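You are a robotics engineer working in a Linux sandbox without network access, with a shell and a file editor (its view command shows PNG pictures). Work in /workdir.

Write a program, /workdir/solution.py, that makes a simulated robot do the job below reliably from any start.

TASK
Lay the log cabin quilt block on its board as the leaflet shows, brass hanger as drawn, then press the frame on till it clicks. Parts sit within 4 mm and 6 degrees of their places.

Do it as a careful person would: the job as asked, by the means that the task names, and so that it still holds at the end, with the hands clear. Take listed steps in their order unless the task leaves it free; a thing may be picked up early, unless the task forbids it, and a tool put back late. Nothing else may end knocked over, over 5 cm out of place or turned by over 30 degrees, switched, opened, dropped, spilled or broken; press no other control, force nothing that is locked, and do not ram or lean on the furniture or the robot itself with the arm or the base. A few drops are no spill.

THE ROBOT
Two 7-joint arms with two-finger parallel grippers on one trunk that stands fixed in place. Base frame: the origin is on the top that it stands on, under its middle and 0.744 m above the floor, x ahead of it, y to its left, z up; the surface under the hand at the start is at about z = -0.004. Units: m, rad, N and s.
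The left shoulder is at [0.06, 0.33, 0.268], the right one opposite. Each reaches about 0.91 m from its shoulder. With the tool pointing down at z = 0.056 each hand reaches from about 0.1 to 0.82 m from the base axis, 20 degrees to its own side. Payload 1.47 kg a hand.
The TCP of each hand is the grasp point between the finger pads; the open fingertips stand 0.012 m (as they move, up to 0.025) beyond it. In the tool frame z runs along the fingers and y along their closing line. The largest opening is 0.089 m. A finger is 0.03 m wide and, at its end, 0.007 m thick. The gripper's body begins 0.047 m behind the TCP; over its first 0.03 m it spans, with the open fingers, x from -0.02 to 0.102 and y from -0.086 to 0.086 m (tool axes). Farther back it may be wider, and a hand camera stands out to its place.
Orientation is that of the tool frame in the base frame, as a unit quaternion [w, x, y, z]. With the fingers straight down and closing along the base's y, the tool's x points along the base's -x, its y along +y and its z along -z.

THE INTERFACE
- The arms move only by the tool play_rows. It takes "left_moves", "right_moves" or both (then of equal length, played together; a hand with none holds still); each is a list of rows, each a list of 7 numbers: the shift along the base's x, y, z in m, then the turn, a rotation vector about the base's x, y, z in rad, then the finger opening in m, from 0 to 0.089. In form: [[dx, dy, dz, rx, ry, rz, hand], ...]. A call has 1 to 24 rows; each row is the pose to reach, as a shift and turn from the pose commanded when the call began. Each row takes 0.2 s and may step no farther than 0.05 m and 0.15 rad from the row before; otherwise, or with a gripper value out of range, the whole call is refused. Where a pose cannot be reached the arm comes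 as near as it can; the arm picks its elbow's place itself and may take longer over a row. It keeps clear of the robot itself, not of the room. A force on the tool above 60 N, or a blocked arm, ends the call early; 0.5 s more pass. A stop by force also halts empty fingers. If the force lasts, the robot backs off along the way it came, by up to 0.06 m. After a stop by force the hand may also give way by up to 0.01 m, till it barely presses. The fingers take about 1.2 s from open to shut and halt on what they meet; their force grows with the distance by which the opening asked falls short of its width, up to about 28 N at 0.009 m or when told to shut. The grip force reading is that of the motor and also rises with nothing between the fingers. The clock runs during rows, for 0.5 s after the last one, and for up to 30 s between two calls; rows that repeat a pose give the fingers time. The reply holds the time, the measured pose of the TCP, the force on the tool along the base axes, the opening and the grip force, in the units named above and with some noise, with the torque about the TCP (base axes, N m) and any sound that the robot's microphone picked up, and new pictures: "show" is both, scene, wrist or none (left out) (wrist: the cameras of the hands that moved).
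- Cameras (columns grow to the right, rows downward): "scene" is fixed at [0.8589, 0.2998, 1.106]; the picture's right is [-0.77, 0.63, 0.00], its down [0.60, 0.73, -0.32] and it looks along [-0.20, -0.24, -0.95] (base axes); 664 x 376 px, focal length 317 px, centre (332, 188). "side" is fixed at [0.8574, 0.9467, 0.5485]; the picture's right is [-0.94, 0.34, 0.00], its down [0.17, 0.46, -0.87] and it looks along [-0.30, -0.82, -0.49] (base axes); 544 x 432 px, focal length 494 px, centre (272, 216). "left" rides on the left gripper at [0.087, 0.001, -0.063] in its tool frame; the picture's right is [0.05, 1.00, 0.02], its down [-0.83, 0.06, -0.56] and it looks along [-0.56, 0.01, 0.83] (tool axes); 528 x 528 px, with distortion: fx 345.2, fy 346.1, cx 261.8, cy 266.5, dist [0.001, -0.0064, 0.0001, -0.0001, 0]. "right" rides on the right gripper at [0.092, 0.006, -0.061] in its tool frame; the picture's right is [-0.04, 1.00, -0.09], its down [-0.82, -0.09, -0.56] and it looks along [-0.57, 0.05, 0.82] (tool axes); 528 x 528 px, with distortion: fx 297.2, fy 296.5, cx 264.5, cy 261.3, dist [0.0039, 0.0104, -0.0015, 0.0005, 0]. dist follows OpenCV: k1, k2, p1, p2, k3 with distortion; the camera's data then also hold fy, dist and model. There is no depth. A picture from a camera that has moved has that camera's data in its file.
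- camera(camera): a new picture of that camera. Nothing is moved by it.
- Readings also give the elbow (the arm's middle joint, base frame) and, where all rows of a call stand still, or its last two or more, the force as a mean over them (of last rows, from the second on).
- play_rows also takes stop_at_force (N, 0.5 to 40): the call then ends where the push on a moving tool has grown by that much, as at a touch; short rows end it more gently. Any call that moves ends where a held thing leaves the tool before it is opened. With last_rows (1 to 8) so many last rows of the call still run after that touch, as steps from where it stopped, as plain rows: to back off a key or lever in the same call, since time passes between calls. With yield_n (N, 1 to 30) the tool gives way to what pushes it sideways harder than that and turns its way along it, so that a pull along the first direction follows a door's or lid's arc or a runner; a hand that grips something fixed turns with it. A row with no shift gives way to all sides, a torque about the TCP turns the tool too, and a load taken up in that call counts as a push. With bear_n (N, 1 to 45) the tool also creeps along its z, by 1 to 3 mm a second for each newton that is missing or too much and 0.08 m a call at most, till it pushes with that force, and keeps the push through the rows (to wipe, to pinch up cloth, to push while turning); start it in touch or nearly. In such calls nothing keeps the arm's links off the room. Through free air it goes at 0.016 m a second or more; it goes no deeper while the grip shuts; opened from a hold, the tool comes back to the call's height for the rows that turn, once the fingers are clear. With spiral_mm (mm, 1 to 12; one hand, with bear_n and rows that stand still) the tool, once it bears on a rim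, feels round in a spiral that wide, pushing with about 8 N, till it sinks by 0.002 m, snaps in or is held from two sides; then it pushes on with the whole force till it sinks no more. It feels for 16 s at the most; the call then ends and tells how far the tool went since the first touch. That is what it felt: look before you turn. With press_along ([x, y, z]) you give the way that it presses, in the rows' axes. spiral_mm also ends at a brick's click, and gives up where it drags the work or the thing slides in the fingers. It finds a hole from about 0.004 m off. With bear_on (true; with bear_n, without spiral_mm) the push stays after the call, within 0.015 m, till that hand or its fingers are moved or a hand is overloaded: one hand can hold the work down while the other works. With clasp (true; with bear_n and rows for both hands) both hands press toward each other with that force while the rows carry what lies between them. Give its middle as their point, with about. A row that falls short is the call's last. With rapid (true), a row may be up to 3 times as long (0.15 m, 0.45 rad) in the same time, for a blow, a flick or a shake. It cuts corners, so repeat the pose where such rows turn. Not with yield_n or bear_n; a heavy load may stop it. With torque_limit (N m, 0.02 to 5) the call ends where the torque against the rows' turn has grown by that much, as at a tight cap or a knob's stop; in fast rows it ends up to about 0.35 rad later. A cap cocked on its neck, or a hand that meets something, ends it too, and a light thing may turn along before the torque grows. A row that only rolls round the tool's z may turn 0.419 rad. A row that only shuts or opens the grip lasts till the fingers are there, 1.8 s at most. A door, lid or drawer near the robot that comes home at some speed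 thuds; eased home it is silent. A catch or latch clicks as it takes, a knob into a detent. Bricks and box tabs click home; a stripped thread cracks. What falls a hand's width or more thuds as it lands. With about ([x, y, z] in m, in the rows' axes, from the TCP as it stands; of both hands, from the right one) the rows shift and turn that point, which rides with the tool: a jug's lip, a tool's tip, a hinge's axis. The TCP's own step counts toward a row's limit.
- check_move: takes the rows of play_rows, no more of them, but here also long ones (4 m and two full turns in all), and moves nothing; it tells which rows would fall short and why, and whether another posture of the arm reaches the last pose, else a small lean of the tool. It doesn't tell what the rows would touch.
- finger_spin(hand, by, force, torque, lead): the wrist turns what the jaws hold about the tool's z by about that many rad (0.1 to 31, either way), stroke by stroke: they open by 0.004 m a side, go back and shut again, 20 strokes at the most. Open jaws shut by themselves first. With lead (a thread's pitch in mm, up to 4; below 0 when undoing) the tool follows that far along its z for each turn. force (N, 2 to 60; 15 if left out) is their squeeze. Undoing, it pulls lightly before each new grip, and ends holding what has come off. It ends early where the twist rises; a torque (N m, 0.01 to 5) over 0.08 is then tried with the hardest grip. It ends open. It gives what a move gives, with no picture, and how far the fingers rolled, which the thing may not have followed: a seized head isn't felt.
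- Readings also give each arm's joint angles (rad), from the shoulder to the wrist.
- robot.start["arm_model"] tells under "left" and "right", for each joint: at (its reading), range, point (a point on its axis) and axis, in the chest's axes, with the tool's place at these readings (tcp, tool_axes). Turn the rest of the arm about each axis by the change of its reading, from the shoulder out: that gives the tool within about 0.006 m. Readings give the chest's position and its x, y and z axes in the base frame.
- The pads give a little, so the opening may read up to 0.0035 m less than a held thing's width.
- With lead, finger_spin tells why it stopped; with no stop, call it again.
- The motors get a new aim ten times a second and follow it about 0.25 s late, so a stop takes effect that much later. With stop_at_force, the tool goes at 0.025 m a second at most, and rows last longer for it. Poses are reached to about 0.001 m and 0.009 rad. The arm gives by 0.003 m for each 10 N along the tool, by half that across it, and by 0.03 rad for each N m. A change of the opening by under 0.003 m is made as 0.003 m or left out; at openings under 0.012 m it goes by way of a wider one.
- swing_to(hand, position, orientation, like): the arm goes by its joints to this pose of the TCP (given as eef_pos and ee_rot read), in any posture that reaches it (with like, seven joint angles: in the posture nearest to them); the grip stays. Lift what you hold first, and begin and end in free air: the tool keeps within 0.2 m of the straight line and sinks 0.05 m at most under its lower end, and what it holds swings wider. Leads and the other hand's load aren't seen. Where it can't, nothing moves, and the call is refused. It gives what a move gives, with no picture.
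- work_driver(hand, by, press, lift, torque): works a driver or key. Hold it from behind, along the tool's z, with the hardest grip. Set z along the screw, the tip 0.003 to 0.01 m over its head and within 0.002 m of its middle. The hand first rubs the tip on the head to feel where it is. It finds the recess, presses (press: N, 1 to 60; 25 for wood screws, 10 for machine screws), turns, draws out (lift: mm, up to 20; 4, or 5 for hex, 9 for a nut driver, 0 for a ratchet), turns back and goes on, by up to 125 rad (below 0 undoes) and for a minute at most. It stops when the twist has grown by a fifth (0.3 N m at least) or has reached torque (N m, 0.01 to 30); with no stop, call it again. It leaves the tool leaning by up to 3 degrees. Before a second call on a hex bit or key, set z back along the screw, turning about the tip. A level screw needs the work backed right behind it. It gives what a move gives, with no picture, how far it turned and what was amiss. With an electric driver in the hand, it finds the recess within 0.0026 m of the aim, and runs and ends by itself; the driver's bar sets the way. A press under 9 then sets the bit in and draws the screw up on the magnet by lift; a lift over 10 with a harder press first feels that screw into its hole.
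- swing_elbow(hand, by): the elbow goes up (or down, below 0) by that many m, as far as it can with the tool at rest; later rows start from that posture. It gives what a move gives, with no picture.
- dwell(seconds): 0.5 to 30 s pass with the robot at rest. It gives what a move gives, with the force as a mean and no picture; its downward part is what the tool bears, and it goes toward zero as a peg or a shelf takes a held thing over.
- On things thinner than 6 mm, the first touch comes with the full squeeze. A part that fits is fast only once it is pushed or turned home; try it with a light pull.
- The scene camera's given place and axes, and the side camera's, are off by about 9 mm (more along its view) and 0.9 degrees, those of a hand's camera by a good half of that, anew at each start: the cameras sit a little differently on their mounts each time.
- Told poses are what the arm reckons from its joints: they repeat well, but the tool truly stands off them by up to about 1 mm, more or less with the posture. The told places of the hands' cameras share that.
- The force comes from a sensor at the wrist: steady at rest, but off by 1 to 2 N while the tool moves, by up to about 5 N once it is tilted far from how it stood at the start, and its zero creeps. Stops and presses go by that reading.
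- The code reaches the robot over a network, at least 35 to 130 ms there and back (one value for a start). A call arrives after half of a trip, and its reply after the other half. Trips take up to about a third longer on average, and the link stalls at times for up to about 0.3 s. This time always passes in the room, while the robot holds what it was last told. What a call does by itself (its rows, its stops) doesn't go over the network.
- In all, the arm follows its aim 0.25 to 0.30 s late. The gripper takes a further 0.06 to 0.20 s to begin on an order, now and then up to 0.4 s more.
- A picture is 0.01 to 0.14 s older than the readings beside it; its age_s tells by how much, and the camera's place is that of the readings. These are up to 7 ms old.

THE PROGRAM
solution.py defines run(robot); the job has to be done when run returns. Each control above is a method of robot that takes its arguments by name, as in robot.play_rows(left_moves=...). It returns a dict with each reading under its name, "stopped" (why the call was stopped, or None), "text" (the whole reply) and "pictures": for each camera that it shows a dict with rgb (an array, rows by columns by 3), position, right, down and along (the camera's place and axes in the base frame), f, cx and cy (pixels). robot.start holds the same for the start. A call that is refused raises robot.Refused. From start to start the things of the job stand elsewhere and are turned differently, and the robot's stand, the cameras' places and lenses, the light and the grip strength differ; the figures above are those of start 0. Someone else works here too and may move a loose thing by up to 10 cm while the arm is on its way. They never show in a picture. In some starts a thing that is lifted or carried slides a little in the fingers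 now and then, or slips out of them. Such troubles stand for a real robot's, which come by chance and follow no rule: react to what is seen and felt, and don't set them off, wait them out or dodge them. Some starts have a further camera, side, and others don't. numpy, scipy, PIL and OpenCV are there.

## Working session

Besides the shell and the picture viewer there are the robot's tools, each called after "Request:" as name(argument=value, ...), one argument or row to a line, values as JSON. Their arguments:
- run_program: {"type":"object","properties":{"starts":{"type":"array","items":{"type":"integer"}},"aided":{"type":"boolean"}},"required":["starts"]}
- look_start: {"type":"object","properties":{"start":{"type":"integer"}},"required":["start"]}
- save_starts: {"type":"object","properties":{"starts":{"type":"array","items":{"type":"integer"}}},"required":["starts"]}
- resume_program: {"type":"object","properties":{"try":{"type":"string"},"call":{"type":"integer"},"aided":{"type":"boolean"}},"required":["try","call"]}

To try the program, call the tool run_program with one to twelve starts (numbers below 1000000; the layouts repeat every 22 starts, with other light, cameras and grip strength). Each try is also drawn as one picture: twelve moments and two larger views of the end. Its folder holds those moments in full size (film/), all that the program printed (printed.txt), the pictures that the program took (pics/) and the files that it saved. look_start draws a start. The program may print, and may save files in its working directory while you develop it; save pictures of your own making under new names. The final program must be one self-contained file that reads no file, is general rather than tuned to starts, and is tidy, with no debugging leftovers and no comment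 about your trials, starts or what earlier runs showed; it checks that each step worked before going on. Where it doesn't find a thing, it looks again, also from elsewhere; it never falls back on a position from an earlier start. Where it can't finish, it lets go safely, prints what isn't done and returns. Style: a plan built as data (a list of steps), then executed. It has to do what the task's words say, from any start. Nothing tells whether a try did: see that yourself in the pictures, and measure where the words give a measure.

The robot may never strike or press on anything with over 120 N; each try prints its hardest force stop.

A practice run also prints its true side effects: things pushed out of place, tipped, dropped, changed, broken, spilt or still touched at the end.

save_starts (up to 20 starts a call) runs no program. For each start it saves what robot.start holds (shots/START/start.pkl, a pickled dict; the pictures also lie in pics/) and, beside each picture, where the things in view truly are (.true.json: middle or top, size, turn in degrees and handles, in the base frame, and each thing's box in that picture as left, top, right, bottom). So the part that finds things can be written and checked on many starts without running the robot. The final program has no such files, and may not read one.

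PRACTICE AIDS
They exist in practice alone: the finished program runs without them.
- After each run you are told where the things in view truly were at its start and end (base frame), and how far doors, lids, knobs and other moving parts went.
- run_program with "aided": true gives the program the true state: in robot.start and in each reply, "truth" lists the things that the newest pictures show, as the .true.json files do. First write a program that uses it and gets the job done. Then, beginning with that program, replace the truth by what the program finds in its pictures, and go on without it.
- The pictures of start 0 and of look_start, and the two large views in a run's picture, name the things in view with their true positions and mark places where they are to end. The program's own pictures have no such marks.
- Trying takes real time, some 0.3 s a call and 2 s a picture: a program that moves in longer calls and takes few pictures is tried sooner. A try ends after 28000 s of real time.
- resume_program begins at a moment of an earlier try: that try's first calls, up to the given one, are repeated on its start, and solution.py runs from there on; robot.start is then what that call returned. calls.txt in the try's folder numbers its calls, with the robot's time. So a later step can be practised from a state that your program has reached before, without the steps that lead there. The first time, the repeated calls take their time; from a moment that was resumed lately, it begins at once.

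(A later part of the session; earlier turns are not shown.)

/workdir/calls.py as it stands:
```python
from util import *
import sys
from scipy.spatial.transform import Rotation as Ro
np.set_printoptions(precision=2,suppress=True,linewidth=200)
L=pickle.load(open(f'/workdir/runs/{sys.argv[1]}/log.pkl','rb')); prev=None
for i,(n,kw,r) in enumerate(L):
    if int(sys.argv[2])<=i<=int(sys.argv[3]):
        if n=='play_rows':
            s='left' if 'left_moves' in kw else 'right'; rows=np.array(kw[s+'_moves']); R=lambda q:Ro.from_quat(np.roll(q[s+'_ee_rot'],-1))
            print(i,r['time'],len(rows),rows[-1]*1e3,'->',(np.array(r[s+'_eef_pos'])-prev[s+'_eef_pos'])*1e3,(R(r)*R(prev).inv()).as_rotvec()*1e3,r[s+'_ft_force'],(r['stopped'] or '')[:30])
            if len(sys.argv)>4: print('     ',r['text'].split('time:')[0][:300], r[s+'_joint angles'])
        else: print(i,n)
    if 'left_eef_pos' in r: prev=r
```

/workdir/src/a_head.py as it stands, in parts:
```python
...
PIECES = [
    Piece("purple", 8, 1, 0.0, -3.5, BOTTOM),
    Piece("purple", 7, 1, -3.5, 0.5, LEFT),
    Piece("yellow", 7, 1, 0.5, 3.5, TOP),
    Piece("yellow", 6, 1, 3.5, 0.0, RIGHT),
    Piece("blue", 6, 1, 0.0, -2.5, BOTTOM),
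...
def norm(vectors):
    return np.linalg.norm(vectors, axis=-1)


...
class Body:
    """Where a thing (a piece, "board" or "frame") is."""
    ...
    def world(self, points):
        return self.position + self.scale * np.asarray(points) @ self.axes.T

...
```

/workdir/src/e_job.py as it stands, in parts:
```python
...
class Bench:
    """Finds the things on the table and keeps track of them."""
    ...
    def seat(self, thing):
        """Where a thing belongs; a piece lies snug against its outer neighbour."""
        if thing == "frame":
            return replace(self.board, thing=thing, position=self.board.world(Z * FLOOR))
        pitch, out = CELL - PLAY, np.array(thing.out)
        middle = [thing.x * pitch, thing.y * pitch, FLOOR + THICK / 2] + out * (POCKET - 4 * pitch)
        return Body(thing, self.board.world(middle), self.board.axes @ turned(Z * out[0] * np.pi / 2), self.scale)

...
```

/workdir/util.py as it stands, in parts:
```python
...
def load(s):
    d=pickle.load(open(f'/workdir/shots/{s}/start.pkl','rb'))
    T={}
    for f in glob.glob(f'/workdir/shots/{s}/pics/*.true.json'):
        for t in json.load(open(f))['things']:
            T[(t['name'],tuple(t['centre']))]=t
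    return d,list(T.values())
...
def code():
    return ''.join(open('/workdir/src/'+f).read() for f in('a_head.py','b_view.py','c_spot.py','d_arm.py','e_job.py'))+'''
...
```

View /workdir/v/b.png

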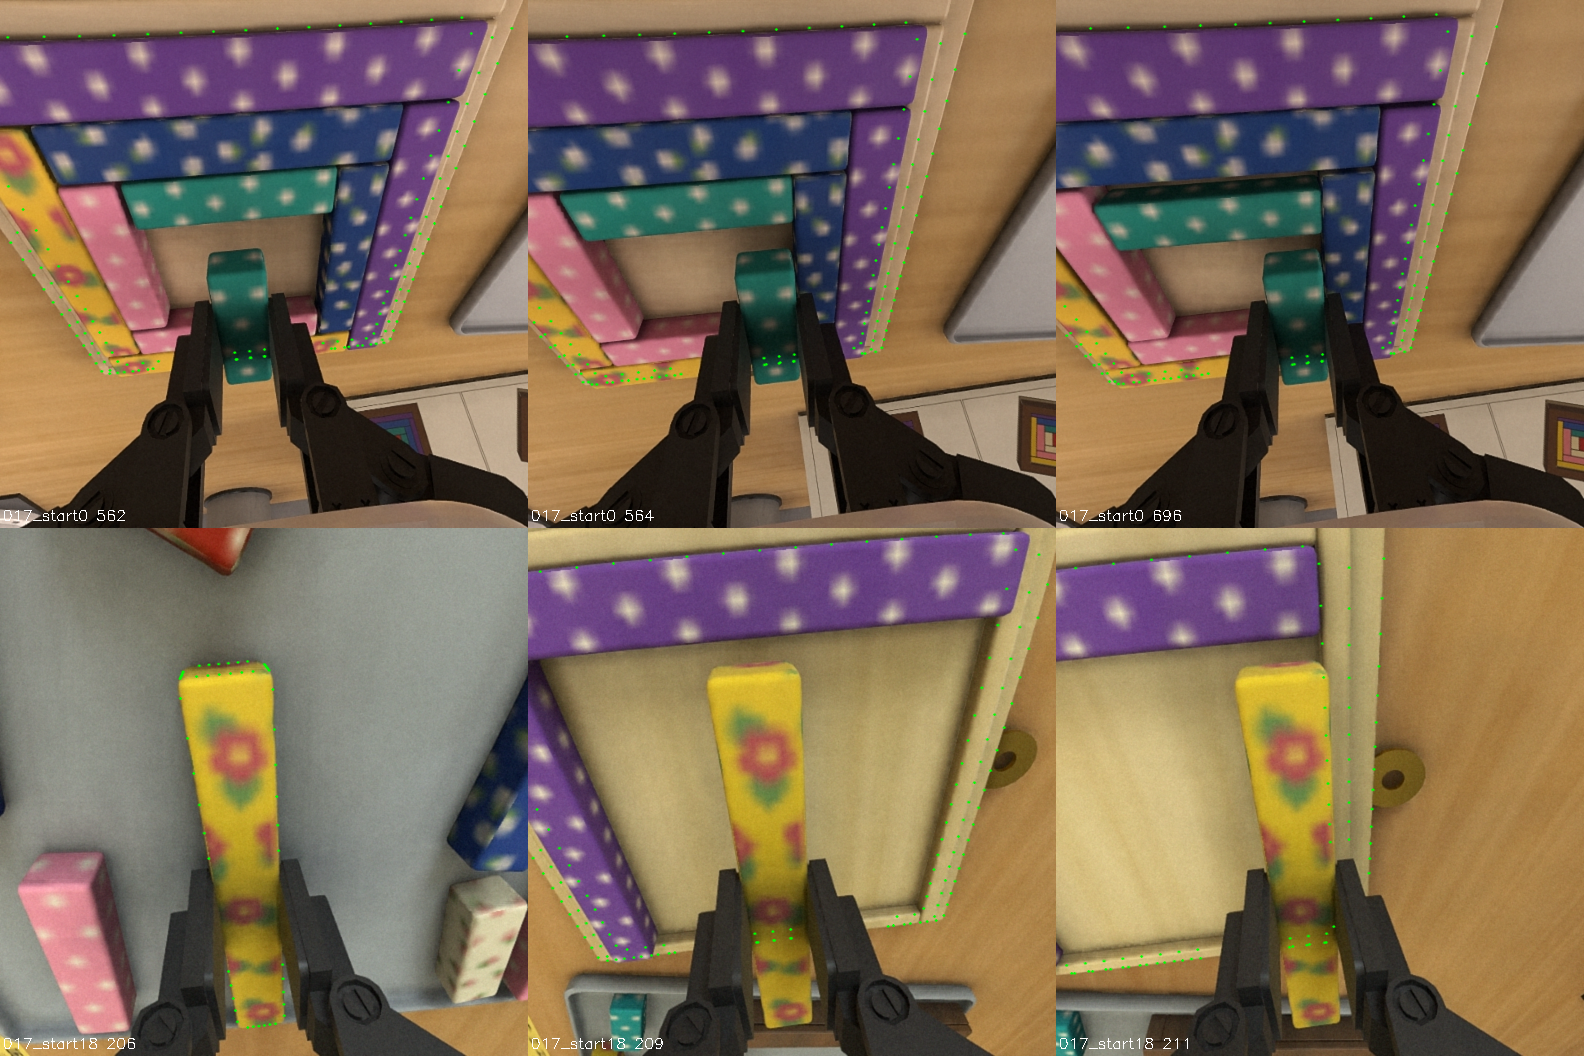

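```bash
cd /workdir && cat > tr.py <<'E'
"tr.py RUN i j : true offsets of laid pieces from their snug seats (along, outward, up, yaw, tilt), when they change"
from util import *
import sys
exec(code())
run=sys.argv[1]; L=pickle.load(open(f'runs/{run}/log.pkl','rb')); F=pickle.load(open(f'runs/{run}/fits.pkl','rb')); j=Bench.__new__(Bench); last={}
for i in range(int(sys.argv[2]),min(len(L),int(sys.argv[3])+1)):
    f=[f for f in F if f[0]==i and f[1]=='board' and f[5]>.4]
    if not f: continue
    f=max(f,key=lambda f:f[5]); j.board=Body(*f[1:5]); out=[]
    T=[t for t in L[i][2]['truth'] if t['name'] in('quilt strip','hearth square')]
    for p in PIECES:
        s=j.seat(p); o=j.board.axes@(p.out if any(p.out) else Y)
        for t in T:
            d=np.array(t['centre'])-s.position
            if norm(d)<.012: out.append(f"{p.colour[:2]}{p.length}({d@np.cross(Z,o)*1e3:.0f},{d@o*1e3:.0f}"+(f",z{d[2]*1e3:.0f}" if abs(d[2])>.0014 else '')+(f",T{t['tilt']}" if t['tilt'] else '')+')')
    b=[np.array(t['centre'])-j.board.world([0,.012,0]) for t in L[i][2]['truth'] if t['name']=='backing board']
    print(i,(j.board.position[:2]*1e3).round(1),b and (b[0][:2]*1e3).round(1),*out[-int(sys.argv[4]) if len(sys.argv)>4 else 0:])
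E
python tr.py 017_start0 530 720 5; grep -E "home" runs/017_start0/dbg.txt | head -8; python calls.py 017_start0 604 609; python tr.py 017_start3 780 850 5; sed -n '/\[107/,/\[170/p' runs/017_start0/dbg.txt | cut -c1-120; python calls.py 017_start0 103 118
```

```text
530 [517.1   3. ] [-0.5  0.2] ye6(0,-1) bl6(-0,-1) bl5(-1,-1) pi5(-1,0) pi4(0,-2)
544 [518.6   5.3] [-1.  -0.1] bl6(-0,-2) bl5(-1,-1) pi5(-1,1) pi4(0,-0) te4(-1,-2)
562 [518.6   4.9] [-1.   0.3] bl6(-0,-2) bl5(-0,-1) pi5(-1,1) pi4(0,0) te4(-1,-2)
564 [518.5   4.9] [-0.9  0.4] bl6(-0,-1) bl5(-0,-1) pi5(-1,0) pi4(0,0) te4(-1,-2)
579 [519.5   5. ] [0.1 0.3] bl6(-1,-1) bl5(0,-1) pi5(-1,-1) pi4(-1,-0) te4(-0,-1)
587 [518.7   4.4] [1.  0.9] bl6(-0,0) bl5(0,-3) pi5(-2,-2) pi4(-2,0) te4(1,0)
595 [517.4   4.8] [0.2 0.5] bl6(-0,-0) bl5(-0,-2) pi5(-2,-3) pi4(-1,0) te4(1,-1)
603 [516.6   5.4] [1.  0.9] bl6(-0,1) bl5(0,-2) pi5(-1,-3) pi4(-2,-1) te4(0,0)
628 [517.7   5.8] [-0.1  0.4] bl6(-0,-1) bl5(-1,-1) pi5(-0,-3) pi4(-2,-2) te4(-0,-0)
630 [518.4   5.4] [-0.8  0.8] bl6(0,-1) bl5(-1,-2) pi5(-1,-3) pi4(-1,-1) te4(0,-1)
645 [520.6   5.9] [-0.   0.5] bl6(-1,-1) bl5(-1,-1) pi5(-0,-2) pi4(-1,-2) te4(-0,-1)
653 [520.4   5.3] [0.2 0.1] bl6(-0,-0) bl5(-1,-1) pi5(-0,-3) pi4(-1,-1) te4(0,-1)
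661 [520.5   5.2] [0.1 0.2] bl6(-0,-0) bl5(-1,-1) pi5(-1,-3) pi4(-1,-1) te4(0,-1)
669 [519.8   5.1] [0.8 1.3] bl6(-0,0) bl5(-0,-2) pi5(-1,-3) pi4(-1,-2) te4(0,-0)
694 [519.7   5.7] [0.9 0.7] bl6(-1,0) bl5(1,-1) pi5(-1,-3) pi4(-1,-3) te4(-1,-7)
696 [521.4   5.7] [-0.8  0.7] bl6(-1,-1) bl5(-1,-1) pi5(-1,-2) pi4(1,-3) te4(-0,-9)
709 [520.8   5.4] [-0.2  0.9] bl6(-0,-1) bl5(-0,-2) pi5(-1,-2) pi4(0,-2) te4(-0,-7)
717 [520.2   5.1] [0.4 0.3] bl6(-0,-0) bl5(-1,-1) pi5(-0,-3) pi4(-1,-2) te4(-0,-7)
[584 828s]    home blue 5 x 1 piece [-0.5  1.2  0.6]
[592 839s]    home pink 5 x 1 piece [1.9 0.3 0.3]
[600 853s]    home pink 4 x 1 piece [ 0.2 -1.   0.4]
[608 864s]    home teal 4 x 1 piece [-1.2  0.4  2.4]
[650 938s]    home blue 5 x 1 piece [-0.2  1.7  0.7]
[658 950s]    home pink 5 x 1 piece [0.5 0.1 0.3]
[666 964s]    home pink 4 x 1 piece [-0.2 -1.1  0.1]
[674 975s]    home teal 4 x 1 piece [-1.6  0.6  0.9]
604 858.0 12 [    7.29     1.4    -46.11     0.       0.   -1569.24    89.  ] -> [  7.6   1.  -46.5] [    1.35    -0.85 -1571.57] [0.3, -0.1, 0.6] 
605 860.5 3 [0. 0. 0. 0. 0. 0. 0.] -> [ 0.   0.1 -0.5] [ 0.   -0.    1.49] [0.2, -0.2, 0.2] 
606 861.2 1 [  0.   0. -30.   0.   0.   0.   0.] -> [  0.4  -0.4 -29.2] [0. 0. 0.] [0.8, 0.0, 0.2] 
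607 862.7 4 [  0.   0. -16.   0.   0.   0.   0.] -> [ -0.7   0.5 -16.9] [0. 0. 0.] [0.3, 0.1, 0.5] 
608 864.3 5 [8.75 0.91 0.   0.   0.   0.   0.  ] -> [8.7 1.  1.1] [0. 0. 0.] [-1.2, 0.4, 2.4] 
609 865.9 5 [ 0.  0. 45.  0.  0.  0.  0.] -> [ 0.6 -0.1 44.6] [0. 0. 0.] [0.3, 0.3, 0.1] 
780 [598.9 185. ] [-1.  -0.2] bl6(-1,-2) bl5(-0,-0) pi5(1,1) pi4(1,-1) te4(-1,-3)
794 [600.3 183.9] [-0.4 -0.1] bl6(-1,-1) bl5(-0,-0) pi5(0,-0) pi4(1,-0) te4(0,-1)
802 [599.9 184.3] [ 0.  -0.5] bl6(-1,-1) bl5(0,-0) pi5(-1,-0) pi4(0,-1) te4(-0,-0)
810 [598.9 183.9] [-0. -0.] bl6(-1,-1) bl5(-0,-1) pi5(-0,-1) pi4(-1,-1) te4(1,-2)
818 [598.3 184.7] [-0.4  0.1] bl6(-0,-0) bl5(1,-1) pi5(0,-2) pi4(0,-3) te4(-2,-0)
843 [598.5 184.5] [0.4 0.3] bl6(-0,-0) bl5(1,-1) pi5(0,-2) pi4(0,-3) te4(-1,-7)
845 [599.3 184.5] [-0.4  0.4] bl6(-0,-1) bl5(-0,-1) pi5(0,-1) pi4(1,-3) te4(-1,-8)
103 176.4 2 [ 0.11 -0.06 -0.    0.    0.   -0.98 26.71] -> [ 0.   0.  -0.1] [0. 0. 0.] [-0.1, 0.1, 0.1] 
104 177.8 4 [  0.     0.   -15.5    0.     0.     0.    26.71] -> [ 0.3 -0.3 -8.2] [-1.33  1.5   0.  ] [-0.6, 0.1, 1.2] stopped in row 4 (left hand): 
105 178.6 1 [ 0.    0.   38.87  0.    0.    0.   26.71] -> [-0.6  0.2 38.4] [ 1.33 -1.5  -0.  ] [-0.2, -0.2, 0.0] 
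106 179.4 1 [-26.17   3.14   0.     0.     0.     0.    26.71] -> [-25.6   4.    0.7] [-1.5  -1.33 -0.  ] [0.0, 0.2, -0.1] 
107 181.0 3 [ 0.  0.  0.  0.  0.  0. 12.] -> [-0.1  0.  -0.4] [1.5  1.33 0.  ] [0.1, 0.1, -0.1] 
108 181.8 1 [  0.   0. -30.   0.   0.   0.  12.] -> [  0.7  -1.  -29.8] [0. 0. 0.] [0.3, -0.1, 0.2] 
109 182.9 4 [  0.   0. -16.   0.   0.   0.  12.] -> [-0.1  0.4 -0.9] [0. 0. 0.] [-0.4, 0.0, 1.0] stopped in row 2 (left hand): 
110 183.7 1 [ 0.    0.   30.38  0.    0.    0.   12.  ] -> [-0.3  0.  30.6] [0. 0. 0.] [0.1, 0.5, 0.1] 
111 184.5 1 [26.17 -3.14  0.    0.    0.   -0.   12.  ] -> [26.6 -3.6 -0.3] [-1.33  1.5   0.  ] [0.1, 0.2, 0.1] 
112 186.1 3 [0. 0. 0. 0. 0. 0. 0.] -> [-0.3  0.  -0.2] [ 1.33 -1.5  -0.  ] [-0.1, 0.3, 0.1] 
113 186.9 1 [  0.   0. -30.   0.   0.  -0.   0.] -> [  0.3   0.  -29. ] [0. 0. 0.] [-0.3, 0.1, 0.3] 
114 188.3 4 [  0.   0. -16.   0.   0.   0.   0.] -> [-0.4  0.1 -8.8] [0. 0. 0.] [-0.1, 0.2, 0.6] stopped in row 4 (left hand): 
115 189.4 2 [ 0.  0. -2.  0.  0.  0.  0.] -> [0. 0. 0.] [-2.82  0.17  0.  ] [-2.0, 0.6, 4.5] 
116 191.4 7 [11.91 -1.43  0.    0.    0.   -0.    0.  ] -> [12.  -1.3  0. ] [ 2.82 -0.17 -0.  ] [-2.2, 0.5, 4.4] 
117 192.2 1 [ 0.  0. 20.  0.  0.  0.  0.] -> [-0.4  0.2 16.7] [-1.33  1.5   0.  ] [-0.4, 0.0, -0.3] 
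118 193.8 5 [ 0.  0. 45.  0.  0.  0.  0.] -> [-0.2  0.  46.6] [ 1.33 -1.5  -0.  ] [0.0, 0.0, 0.3] 
```

```bash
cd /workdir && ls && cat build.sh && wc -l src/* && cat src/a_head.py src/b_view.py
```

```text
R.npy
__pycache__
base.py
build.sh
calls.py
data.pkl
ed.py
fits.py
geo0.py
geo1.py
lf.py
mkdata.py
mont.py
o1.txt
pics
runs
shots
show.py
solution.py
sq.pkl
src
start0
t1.py
t2.py
t_cal.py
t_close.py
t_gap.py
t_hov.py
t_leaf.py
t_map.py
t_pc.py
t_pic.py
t_sq.py
tab.py
tr.py
util.py
v
cd /workdir; cat src/a_head.py src/b_view.py src/c_spot.py src/d_arm.py src/e_job.py $@ src/dev.py > solution.py; python -m py_compile solution.py
  191 src/a_head.py
  220 src/b_view.py
  175 src/c_spot.py
  280 src/d_arm.py
   54 src/dev.py
  613 src/e_job.py
  281 src/old_e_job.txt
   29 src/x_collect.py
   32 src/x_frame.py
   17 src/x_frame2.py
   12 src/x_reach.py
 1904 total
"""Lay the log cabin quilt block on its board and press the frame on."""
from collections import namedtuple
from dataclasses import dataclass, replace
from itertools import product

import cv2
import numpy as np
from scipy.ndimage import gaussian_filter1d
from scipy.optimize import least_squares
from scipy.spatial import Delaunay
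from scipy.spatial.distance import cdist
from scipy.spatial.transform import Rotation

# Nominal sizes in m; the set's common scale is measured on the board.
CELL = 0.020
PLAY = 0.0004
THICK = 0.016
FLOOR, RIM_TOP = 0.012, 0.020
POCKET, RIM_OUT, PLATE = 0.0807, 0.0887, 0.100
WINDOW, BAR, FRAME_TOP = 0.076, 0.088, 0.0224
HANGER_AT, HANGER_RADII = (0.0, 0.111, 0.003), (0.013, 0.005)
TRAY_FLOOR = 0.0037

# The leaflet's block, in cells from the board's middle: x to the right, y toward the hanger.
# "out" points from a piece to the wall or neighbour that it lies against.
Piece = namedtuple("Piece", "colour length width x y out")
BOTTOM, LEFT, TOP, RIGHT, MIDDLE = (0, -1, 0), (-1, 0, 0), (0, 1, 0), (1, 0, 0), (0, 0, 0)
PIECES = [
    Piece("purple", 8, 1, 0.0, -3.5, BOTTOM),
    Piece("purple", 7, 1, -3.5, 0.5, LEFT),
    Piece("yellow", 7, 1, 0.5, 3.5, TOP),
    Piece("yellow", 6, 1, 3.5, 0.0, RIGHT),
    Piece("blue", 6, 1, 0.0, -2.5, BOTTOM),
    Piece("blue", 5, 1, -2.5, 0.5, LEFT),
    Piece("pink", 5, 1, 0.5, 2.5, TOP),
    Piece("pink", 4, 1, 2.5, 0.0, RIGHT),
    Piece("teal", 4, 1, 0.0, -1.5, BOTTOM),
    Piece("teal", 3, 1, -1.5, 0.5, LEFT),
    Piece("cream", 3, 1, 0.5, 1.5, TOP),
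    Piece("cream", 2, 1, 1.5, 0.0, RIGHT),
    Piece("red", 2, 2, 0.0, 0.0, MIDDLE),
]

# Each fabric's mean tint (see tint()), how far light and cameras spread it, and how its print varies it.
Fabric = namedtuple("Fabric", "tint spread print")
FABRICS = {
    "purple": Fabric((0.30, 0.44, 4.93), (0.07, 0.09, 0.20), (0.09, 0.16, 0.16)),
    "yellow": Fabric((0.20, -0.78, 5.01), (0.07, 0.15, 0.20), (0.11, 0.27, 0.08)),
    "blue": Fabric((-0.15, 0.31, 4.70), (0.08, 0.08, 0.20), (0.10, 0.18, 0.25)),
    "pink": Fabric((0.37, 0.07, 5.28), (0.08, 0.07, 0.18), (0.07, 0.03, 0.05)),
    "teal": Fabric((-0.58, -0.05, 4.91), (0.13, 0.07, 0.20), (0.24, 0.01, 0.17)),
    "cream": Fabric((0.08, -0.16, 5.33), (0.06, 0.07, 0.15), (0.03, 0.02, 0.08)),
    "red": Fabric((0.64, -0.11, 4.72), (0.10, 0.09, 0.18), (0.26, 0.06, 0.26)),
}
WALNUT = (0.25, -0.22, 4.55)

X, Y, Z = np.eye(3)


# ---------------------------------------------------------------- geometry

def turned(rotvec):
    return Rotation.from_rotvec(rotvec).as_matrix()


def rotvec(matrix):
    return Rotation.from_matrix(matrix).as_rotvec()


def wrap(angle, period=2 * np.pi):
    return (angle + period / 2) % period - period / 2


def norm(vectors):
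    return np.linalg.norm(vectors, axis=-1)


def unit(vectors):
    return vectors / np.maximum(norm(vectors), 1e-12)[..., None]


def heading(vector):
    return float(np.arctan2(vector[1], vector[0]))


def at_height(position, z):
    return np.array([position[0], position[1], z])


Pose = namedtuple("Pose", "position axes")
Box = namedtuple("Box", "centre axes half")
# Samples along convex edges: the point, the edge's direction and its two faces' normals.
Shape = namedtuple("Shape", "point along first second radius boxes")


def make_shape(edges, boxes):
    """Sample edges given as (middle, half length, first normal, second normal, rounding)."""
    rows = []
    for middle, half, first, second, radius in edges:
        along = np.cross(first, second)
        for offset in np.linspace(0.004 - half, half - 0.004, 4 + round(half / 0.006)):
            rows.append((middle + offset * along, along, first, second, radius))
    return Shape(*map(np.array, zip(*rows)), boxes)


def ring_boxes(inner, outer, low, high):
    return [(n * (inner + outer) / 2 + Z * (low + high) / 2,
             abs(n) * (outer - inner) / 2 + abs(np.cross(n, Z)) * outer + Z * (high - low) / 2)
            for n in (X, Y, -X, -Y)]


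def half_size(piece):
    return np.array([piece.length * CELL - PLAY, piece.width * CELL - PLAY, THICK]) / 2


def piece_shape(piece):
    """A piece, with the origin at its middle."""
    half = half_size(piece)
    pairs = [(up, n) for up in (Z, -Z) for n in (X, Y, -X, -Y)] + list(product((X, -X), (Y, -Y)))
    edges = [((a + b) * half, abs(np.cross(a, b)) @ half, a, b, 0.0015) for a, b in pairs]
    return make_shape(edges, [(np.zeros(3), half)])


def board_shape():
    """The board, with the origin at the middle of its underside."""
    rings = [(PLATE, FLOOR, 1, 0.0005), (RIM_OUT, RIM_TOP, 1, 0.0015), (POCKET, RIM_TOP, -1, 0.0015)]
    edges = [(n * half + Z * z, half, Z, sign * n, radius)
             for half, z, sign, radius in rings for n in (X, Y, -X, -Y)]
    plate = (Z * FLOOR / 2, np.array([PLATE, PLATE, FLOOR / 2]))
    return make_shape(edges, [plate] + ring_boxes(POCKET, RIM_OUT, FLOOR, RIM_TOP))


def frame_shape():
    """The frame, with the origin at the middle of its underside."""
    rings = [(PLATE, FRAME_TOP, Z, 1), (WINDOW, FRAME_TOP, Z, -1), (PLATE, 0.0, -Z, 1)]
    edges = [(n * half + Z * z, half, up, sign * n, 0.0015)
             for half, z, up, sign in rings for n in (X, Y, -X, -Y)]
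    return make_shape(edges, ring_boxes(WINDOW, PLATE, 0.0, FRAME_TOP))


SHAPES = {"board": board_shape(), "frame": frame_shape(), **{p: piece_shape(p) for p in PIECES}}


@dataclass(frozen=True)
class Body:
    """Where a thing (a piece, "board" or "frame") is."""
    thing: object
    position: np.ndarray
    axes: np.ndarray
    scale: float

    @property
    def shape(self):
        return SHAPES[self.thing]

    @property
    def yaw(self):
        return heading(self.axes[:, 0])

    def world(self, points):
        return self.position + self.scale * np.asarray(points) @ self.axes.T

    def local(self, points):
        return (np.asarray(points) - self.position) @ self.axes / self.scale

    def nudged(self, change):
        """Shifted, turned (both in its own axes) and rescaled by seven numbers."""
        return Body(self.thing, self.position + self.axes @ change[:3],
                    self.axes @ turned(change[3:6]), self.scale * (1 + change[6]))

    def relative_to(self, pose):
        return replace(self, position=(self.position - pose.position) @ pose.axes, axes=pose.axes.T @ self.axes)

    def carried_by(self, pose):
        return replace(self, position=pose.position + pose.axes @ self.position, axes=pose.axes @ self.axes)

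    def boxes(self, margin=0.0):
        return [Box(self.world(c), self.axes, self.scale * h + margin) for c, h in self.shape.boxes]


def hidden(eye, points, boxes):
    """Which points lie in or behind one of the boxes, seen from the eye."""
    result = np.zeros(points.shape[:-1], bool)
    for box in boxes:
        start = (eye - box.centre) @ box.axes
        ray = (points - eye) @ box.axes + 1e-12
        a, b = (-box.half - start) / ray, (box.half - start) / ray
        enter, leave = np.minimum(a, b).max(-1), np.maximum(a, b).min(-1)
        result |= (enter < leave) & (enter < 1) & (leave > 0)
    return result


# ---------------------------------------------------------------- pictures and edge fitting

class View:
    """A picture with its camera's pose, corrected by the mount's error (turn, then shift)."""

    def __init__(self, picture, mount=np.zeros(6), screens=()):
        self.picture = picture
        self.image = picture["rgb"].astype(np.float32)
        self.screens = list(screens)
        self.remount(mount)

    def remount(self, mount):
        told = np.array([self.picture[key] for key in ("right", "down", "along")]).T
        told = turned(rotvec(told))
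        self.eye = self.picture["position"] + told @ mount[3:]
        self.axes = told @ turned(mount[:3])

    def project(self, points):
        lens = self.picture
        seen = (points - self.eye) @ self.axes
        depth = np.maximum(seen[..., 2], 0.2 * norm(seen) + 1e-6)
        x, y = seen[..., 0] / depth, seen[..., 1] / depth
        k1, k2, p1, p2, k3 = lens.get("dist", np.zeros(5))
        r2 = x * x + y * y
        gain = 1 + r2 * (k1 + np.minimum(r2, 2) * (k2 + np.minimum(r2, 2) * k3))
        u = x * gain + 2 * p1 * x * y + p2 * (r2 + 2 * x * x)
        v = y * gain + 2 * p2 * x * y + p1 * (r2 + 2 * y * y)
        return np.stack([lens["f"] * u + lens["cx"], lens.get("fy", lens["f"]) * v + lens["cy"]], -1)

    def inside(self, pixels, margin=1):
        size = np.array(self.image.shape[1::-1])
        return ((pixels >= margin) & (pixels <= size - 1 - margin)).all(-1)

    def sees(self, points, screens=(), margin=1):
        shown = self.inside(self.project(points), margin)
        return shown & ~hidden(self.eye, points, [*self.screens, *screens])

    def sample(self, pixels, image=None):
        image = self.image if image is None else image
        grid = pixels.astype(np.float32).reshape(len(pixels), -1, 2)
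        values = cv2.remap(image, grid, None, cv2.INTER_LINEAR, borderMode=cv2.BORDER_REPLICATE)
        return values.reshape(*pixels.shape[:-1], -1)


Outline = namedtuple("Outline", "point along normal kind")
TOP_EDGE, CREASE, FLANK_EDGE = range(3)
Marks = namedtuple("Marks", "point normal pixel rows outline")
PALE = np.array([0.2, 0.3, 0.5], np.float32)

# How freely refine() may shift, turn and rescale a body.
ANYHOW = (0.01, 0.01, 0.01, 0.02, 0.02, 0.03, 0)
LYING = (0.005, 0.005, 0.003, 0, 0, 0.05, 0)
LEVEL = (0.005, 0.005, 0, 0, 0, 0.03, 0)
IN_GRIP = (0.002, 0.001, 0.0005, 0, 0.01, 0.005, 0)


def outline(view, body, screens=()):
    """The edge samples of a body that the view shows, with their normals in the picture."""
    shape = body.shape
    sight = body.local(view.eye) - shape.point
    a, b = (sight * shape.first).sum(1), (sight * shape.second).sum(1)
    slant = np.arctan2(b, a)
    crease = (a > 0) & (b > 0)
    round_by = np.where(crease, np.minimum(slant, 0.6), np.where(a > 0, -slant, np.pi - slant))
    point = shape.point + shape.radius[:, None] * (
        shape.first * (np.sin(round_by) - 1)[:, None] + shape.second * (np.cos(round_by) - 1)[:, None])
    keep = ((a > 0) | (b > 0)) & view.sees(body.world(point), [*screens, *body.boxes(-0.0015)], 4)
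    point, along = point[keep], shape.along[keep]
    inward = -np.where((a > 0)[:, None], shape.second, shape.first)[keep]
    here, ahead, within = (view.project(body.world(point + 0.001 * step)) for step in (0, along, inward))
    normal = unit((ahead - here)[:, ::-1] * [1, -1])
    normal *= np.sign((normal * (within - here)).sum(1))[:, None]
    kind = np.where(crease, CREASE, np.where((a > 0) & (shape.first[:, 2] > 0), TOP_EDGE, FLANK_EDGE))
    return Outline(point, along, normal, kind[keep])


def tint(rgb):
    """Redness, blueness and brightness, on a log scale."""
    return np.log(rgb + 15) @ np.array([[1, 0, 1 / 3], [-1, -1, 1 / 3], [0, 1, 1 / 3]], np.float32)


def top_grid(half, margin):
    """Points over a box's top and a margin round it."""
    return np.array(list(product(*(np.arange(-h - margin, h + margin, 0.0015) for h in half[:2]), half[2:])))


def top_pixels(view, body, margin=0.002):
    """Pixels over a body's top, as far as the view shows it."""
    points = body.world(np.concatenate([centre + top_grid(half, -margin) for centre, half in body.shape.boxes]))
    shown = view.sees(points)
    return view.project(points[shown] if shown.sum() > 8 else points)


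def top_tints(view, body):
    return tint(view.sample(top_pixels(view, body)))


def edge_layers(view, body, blur):
    """For each kind of edge, an image that rises across it toward the body's inside."""
    image = cv2.GaussianBlur(view.image, (0, 0), blur)
    if body.thing == "board":
        return np.dstack([np.log(image @ PALE + 15) / 0.08] * 3)
    tints = tint(image)
    apart = tints - np.median(top_tints(view, body), 0)
    layers = np.dstack([-norm(apart * [1, 1, 0.5]), -0.4 * tints[..., 2], -norm(apart[..., :2])]) / 0.15
    dot = 2 * round(0.004 * view.picture["f"] / norm(body.position - view.eye)) + 1
    filled = cv2.morphologyEx(layers.astype(np.float32), cv2.MORPH_CLOSE,
                              cv2.getStructuringElement(cv2.MORPH_ELLIPSE, (dot, dot)))
    return filled * np.float32([1, -1, 1])


def search(view, body, shift, turn, grow=0.0, steps=7, screens=(), plane=np.eye(3)):
    """The shift, turn and scale that best lay the body's outline on the picture's edges.

    It shifts along the plane's first two axes and turns about its third."""
    edge = outline(view, body, screens)
    if len(edge.point) < 6:
        return body
    arms = body.world(edge.point) - body.position
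    blur = max(0.7, 0.5 * shift / steps * view.picture["f"] / norm(body.position - view.eye))
    layers = edge_layers(view, body, blur)
    span = np.linspace(-shift, shift, 2 * steps + 1)
    shifts = np.array(list(product(span, span, [0]))) @ plane.T
    lever = norm(arms).max() * steps / shift / 1.5
    best = (-np.inf, body)
    for angle, gain in product(*(np.linspace(-r, r, 2 * int(np.ceil(r * lever)) + 1) for r in (turn, grow))):
        spin = turned(plane[:, 2] * angle)
        pixels = view.project(body.position + shifts[:, None] + (1 + gain) * arms @ spin.T)
        step = view.sample(pixels + blur * edge.normal, layers) - view.sample(pixels - blur * edge.normal, layers)
        scores = np.tanh(step[:, np.arange(len(arms)), edge.kind]).sum(1)
        k = scores.argmax()
        if scores[k] > best[0]:
            best = scores[k], Body(body.thing, body.position + shifts[k], spin @ body.axes, body.scale * (1 + gain))
    return best[1]


def find_marks(view, body, reach, screens=()):
    """For each outline sample, the picture's edge within so many pixels of it."""
    edge = outline(view, body, screens)
    if not len(edge.point):
        return Marks(edge.point, edge.normal, edge.normal, edge.kind, edge)
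    run = np.linspace(-0.003, 0.003, 7)[None, :, None] * edge.along[:, None]
    pixels = view.project(body.world(edge.point[:, None] + run))
    offsets = np.arange(-reach - 2, reach + 2.01, 0.25)
    profile = view.sample(pixels[:, :, None] + offsets[:, None] * edge.normal[:, None, None]).mean(1)
    slope = 4 * gaussian_filter1d(profile, 2.5, axis=1, order=1)[:, 8:-8]
    by_light = (edge.kind == CREASE) | (body.thing == "board")
    strength = np.where(by_light[:, None], slope @ PALE, norm(slope))
    peaks = np.pad((strength[:, 1:-1] >= np.maximum(strength[:, :-2], strength[:, 2:])) * strength[:, 1:-1],
                   ((0, 0), (1, 1)))
    # A print has edges too, so a silhouette is the outermost of the strong ones.
    k = np.where(by_light, peaks.argmax(1), (peaks > 0.5 * peaks.max(1, keepdims=True)).argmax(1))
    rows = np.flatnonzero(peaks.max(1) > 2)
    before, peak, after = (strength[rows, k[rows] + d] for d in (-1, 0, 1))
    at = offsets[8 + k[rows]] + 0.125 * (after - before) / (2 * peak - before - after + 1e-6)
    normal = edge.normal[rows]
    return Marks(edge.point[rows], normal, pixels[rows, 3] + at[:, None] * normal, rows, edge)


def misses(view, body, marks):
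    return ((view.project(body.world(marks.point)) - marks.pixel) * marks.normal).sum(1)


def softened(pixels):
    """Residuals whose squares grow only slowly for outliers."""
    return np.sign(pixels) * np.sqrt(np.log1p((pixels / 0.5) ** 2))


def refine(view, body, freedom, reaches=(3, 2), screens=()):
    """Fit a body to the picture's edges; freedom is the expected spread of its seven numbers.

    Returns the body and the share of its outline that lies on edges (lengthwise or crosswise, the lesser)."""
    free = np.flatnonzero(freedom)
    spread = np.eye(7)[:, free] * np.asarray(freedom)[free]
    change = np.zeros(len(free))
    for reach in reaches:
        marks = find_marks(view, body.nudged(spread @ change), reach, screens)
        if len(marks.point) < 5:
            return body, 0.0
        change = least_squares(
            lambda c: np.r_[softened(misses(view, body.nudged(spread @ c), marks)), c], change).x
    body = body.nudged(spread @ change)
    runs = abs(marks.outline.along[:, :2])
    hits = runs[marks.rows[abs(misses(view, body, marks)) < 1.3]]
    return body, float(min((hits.sum(0) + 0.1) / (runs.sum(0) + 0.1)))


def slip(before, after, body):
    """By how many pixels a held body's print has moved between two views of its hand's camera."""
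    lights = [tint(view.image)[..., 2] for view in (before, after)]
    old, new = (cv2.GaussianBlur(light, (0, 0), 1.2) - cv2.GaussianBlur(light, (0, 0), 3.0) for light in lights)
    shifts = np.array(list(product(range(-4, 5), range(-24, 25))))
    moves = []
    for part in np.array_split(top_pixels(before, body, 0.003), 2):
        pattern, found = before.sample(part, old)[:, 0], after.sample(part + shifts[:, None], new)[..., 0]
        match = unit(found - found.mean(1, keepdims=True)) @ unit(pattern - pattern.mean())
        moves.append(norm(shifts[match >= match.max() - 0.05]).min())
        print("     slip", shifts[match.argmax()], match.max().round(2), match[len(match) // 2].round(2))  # DEV
    return max(moves)


def calibrate(views, boards, height):
    """The error of a camera's mount and the board's place, from its fits in several views."""
    marks = [find_marks(view, board, 2) for view, board in zip(views, boards)]
    start = Body("board", at_height(boards[0].position, height), turned(Z * boards[0].yaw), boards[0].scale)
    quarters = [turned(Z * (board.yaw - start.yaw - wrap(board.yaw - start.yaw, np.pi / 2))) for board in boards]
    marks = [m._replace(point=m.point @ quarter.T) for m, quarter in zip(marks, quarters)]

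    def board_of(numbers):
        return start.nudged(np.r_[numbers[6:8], 0, 0, 0, numbers[8:]])

    def errors(numbers):
        for view in views:
            view.remount(numbers[:6])
        return np.concatenate([misses(view, board_of(numbers), m) for view, m in zip(views, marks)])

    rough = least_squares(lambda n: np.r_[errors(n), n / 0.02], np.zeros(10), x_scale=0.01).x
    fine = least_squares(lambda n: np.r_[softened(errors(n)), n / 0.02], rough, x_scale=0.01).x
    return fine[:6], board_of(fine), float(np.median(abs(errors(fine))))
```

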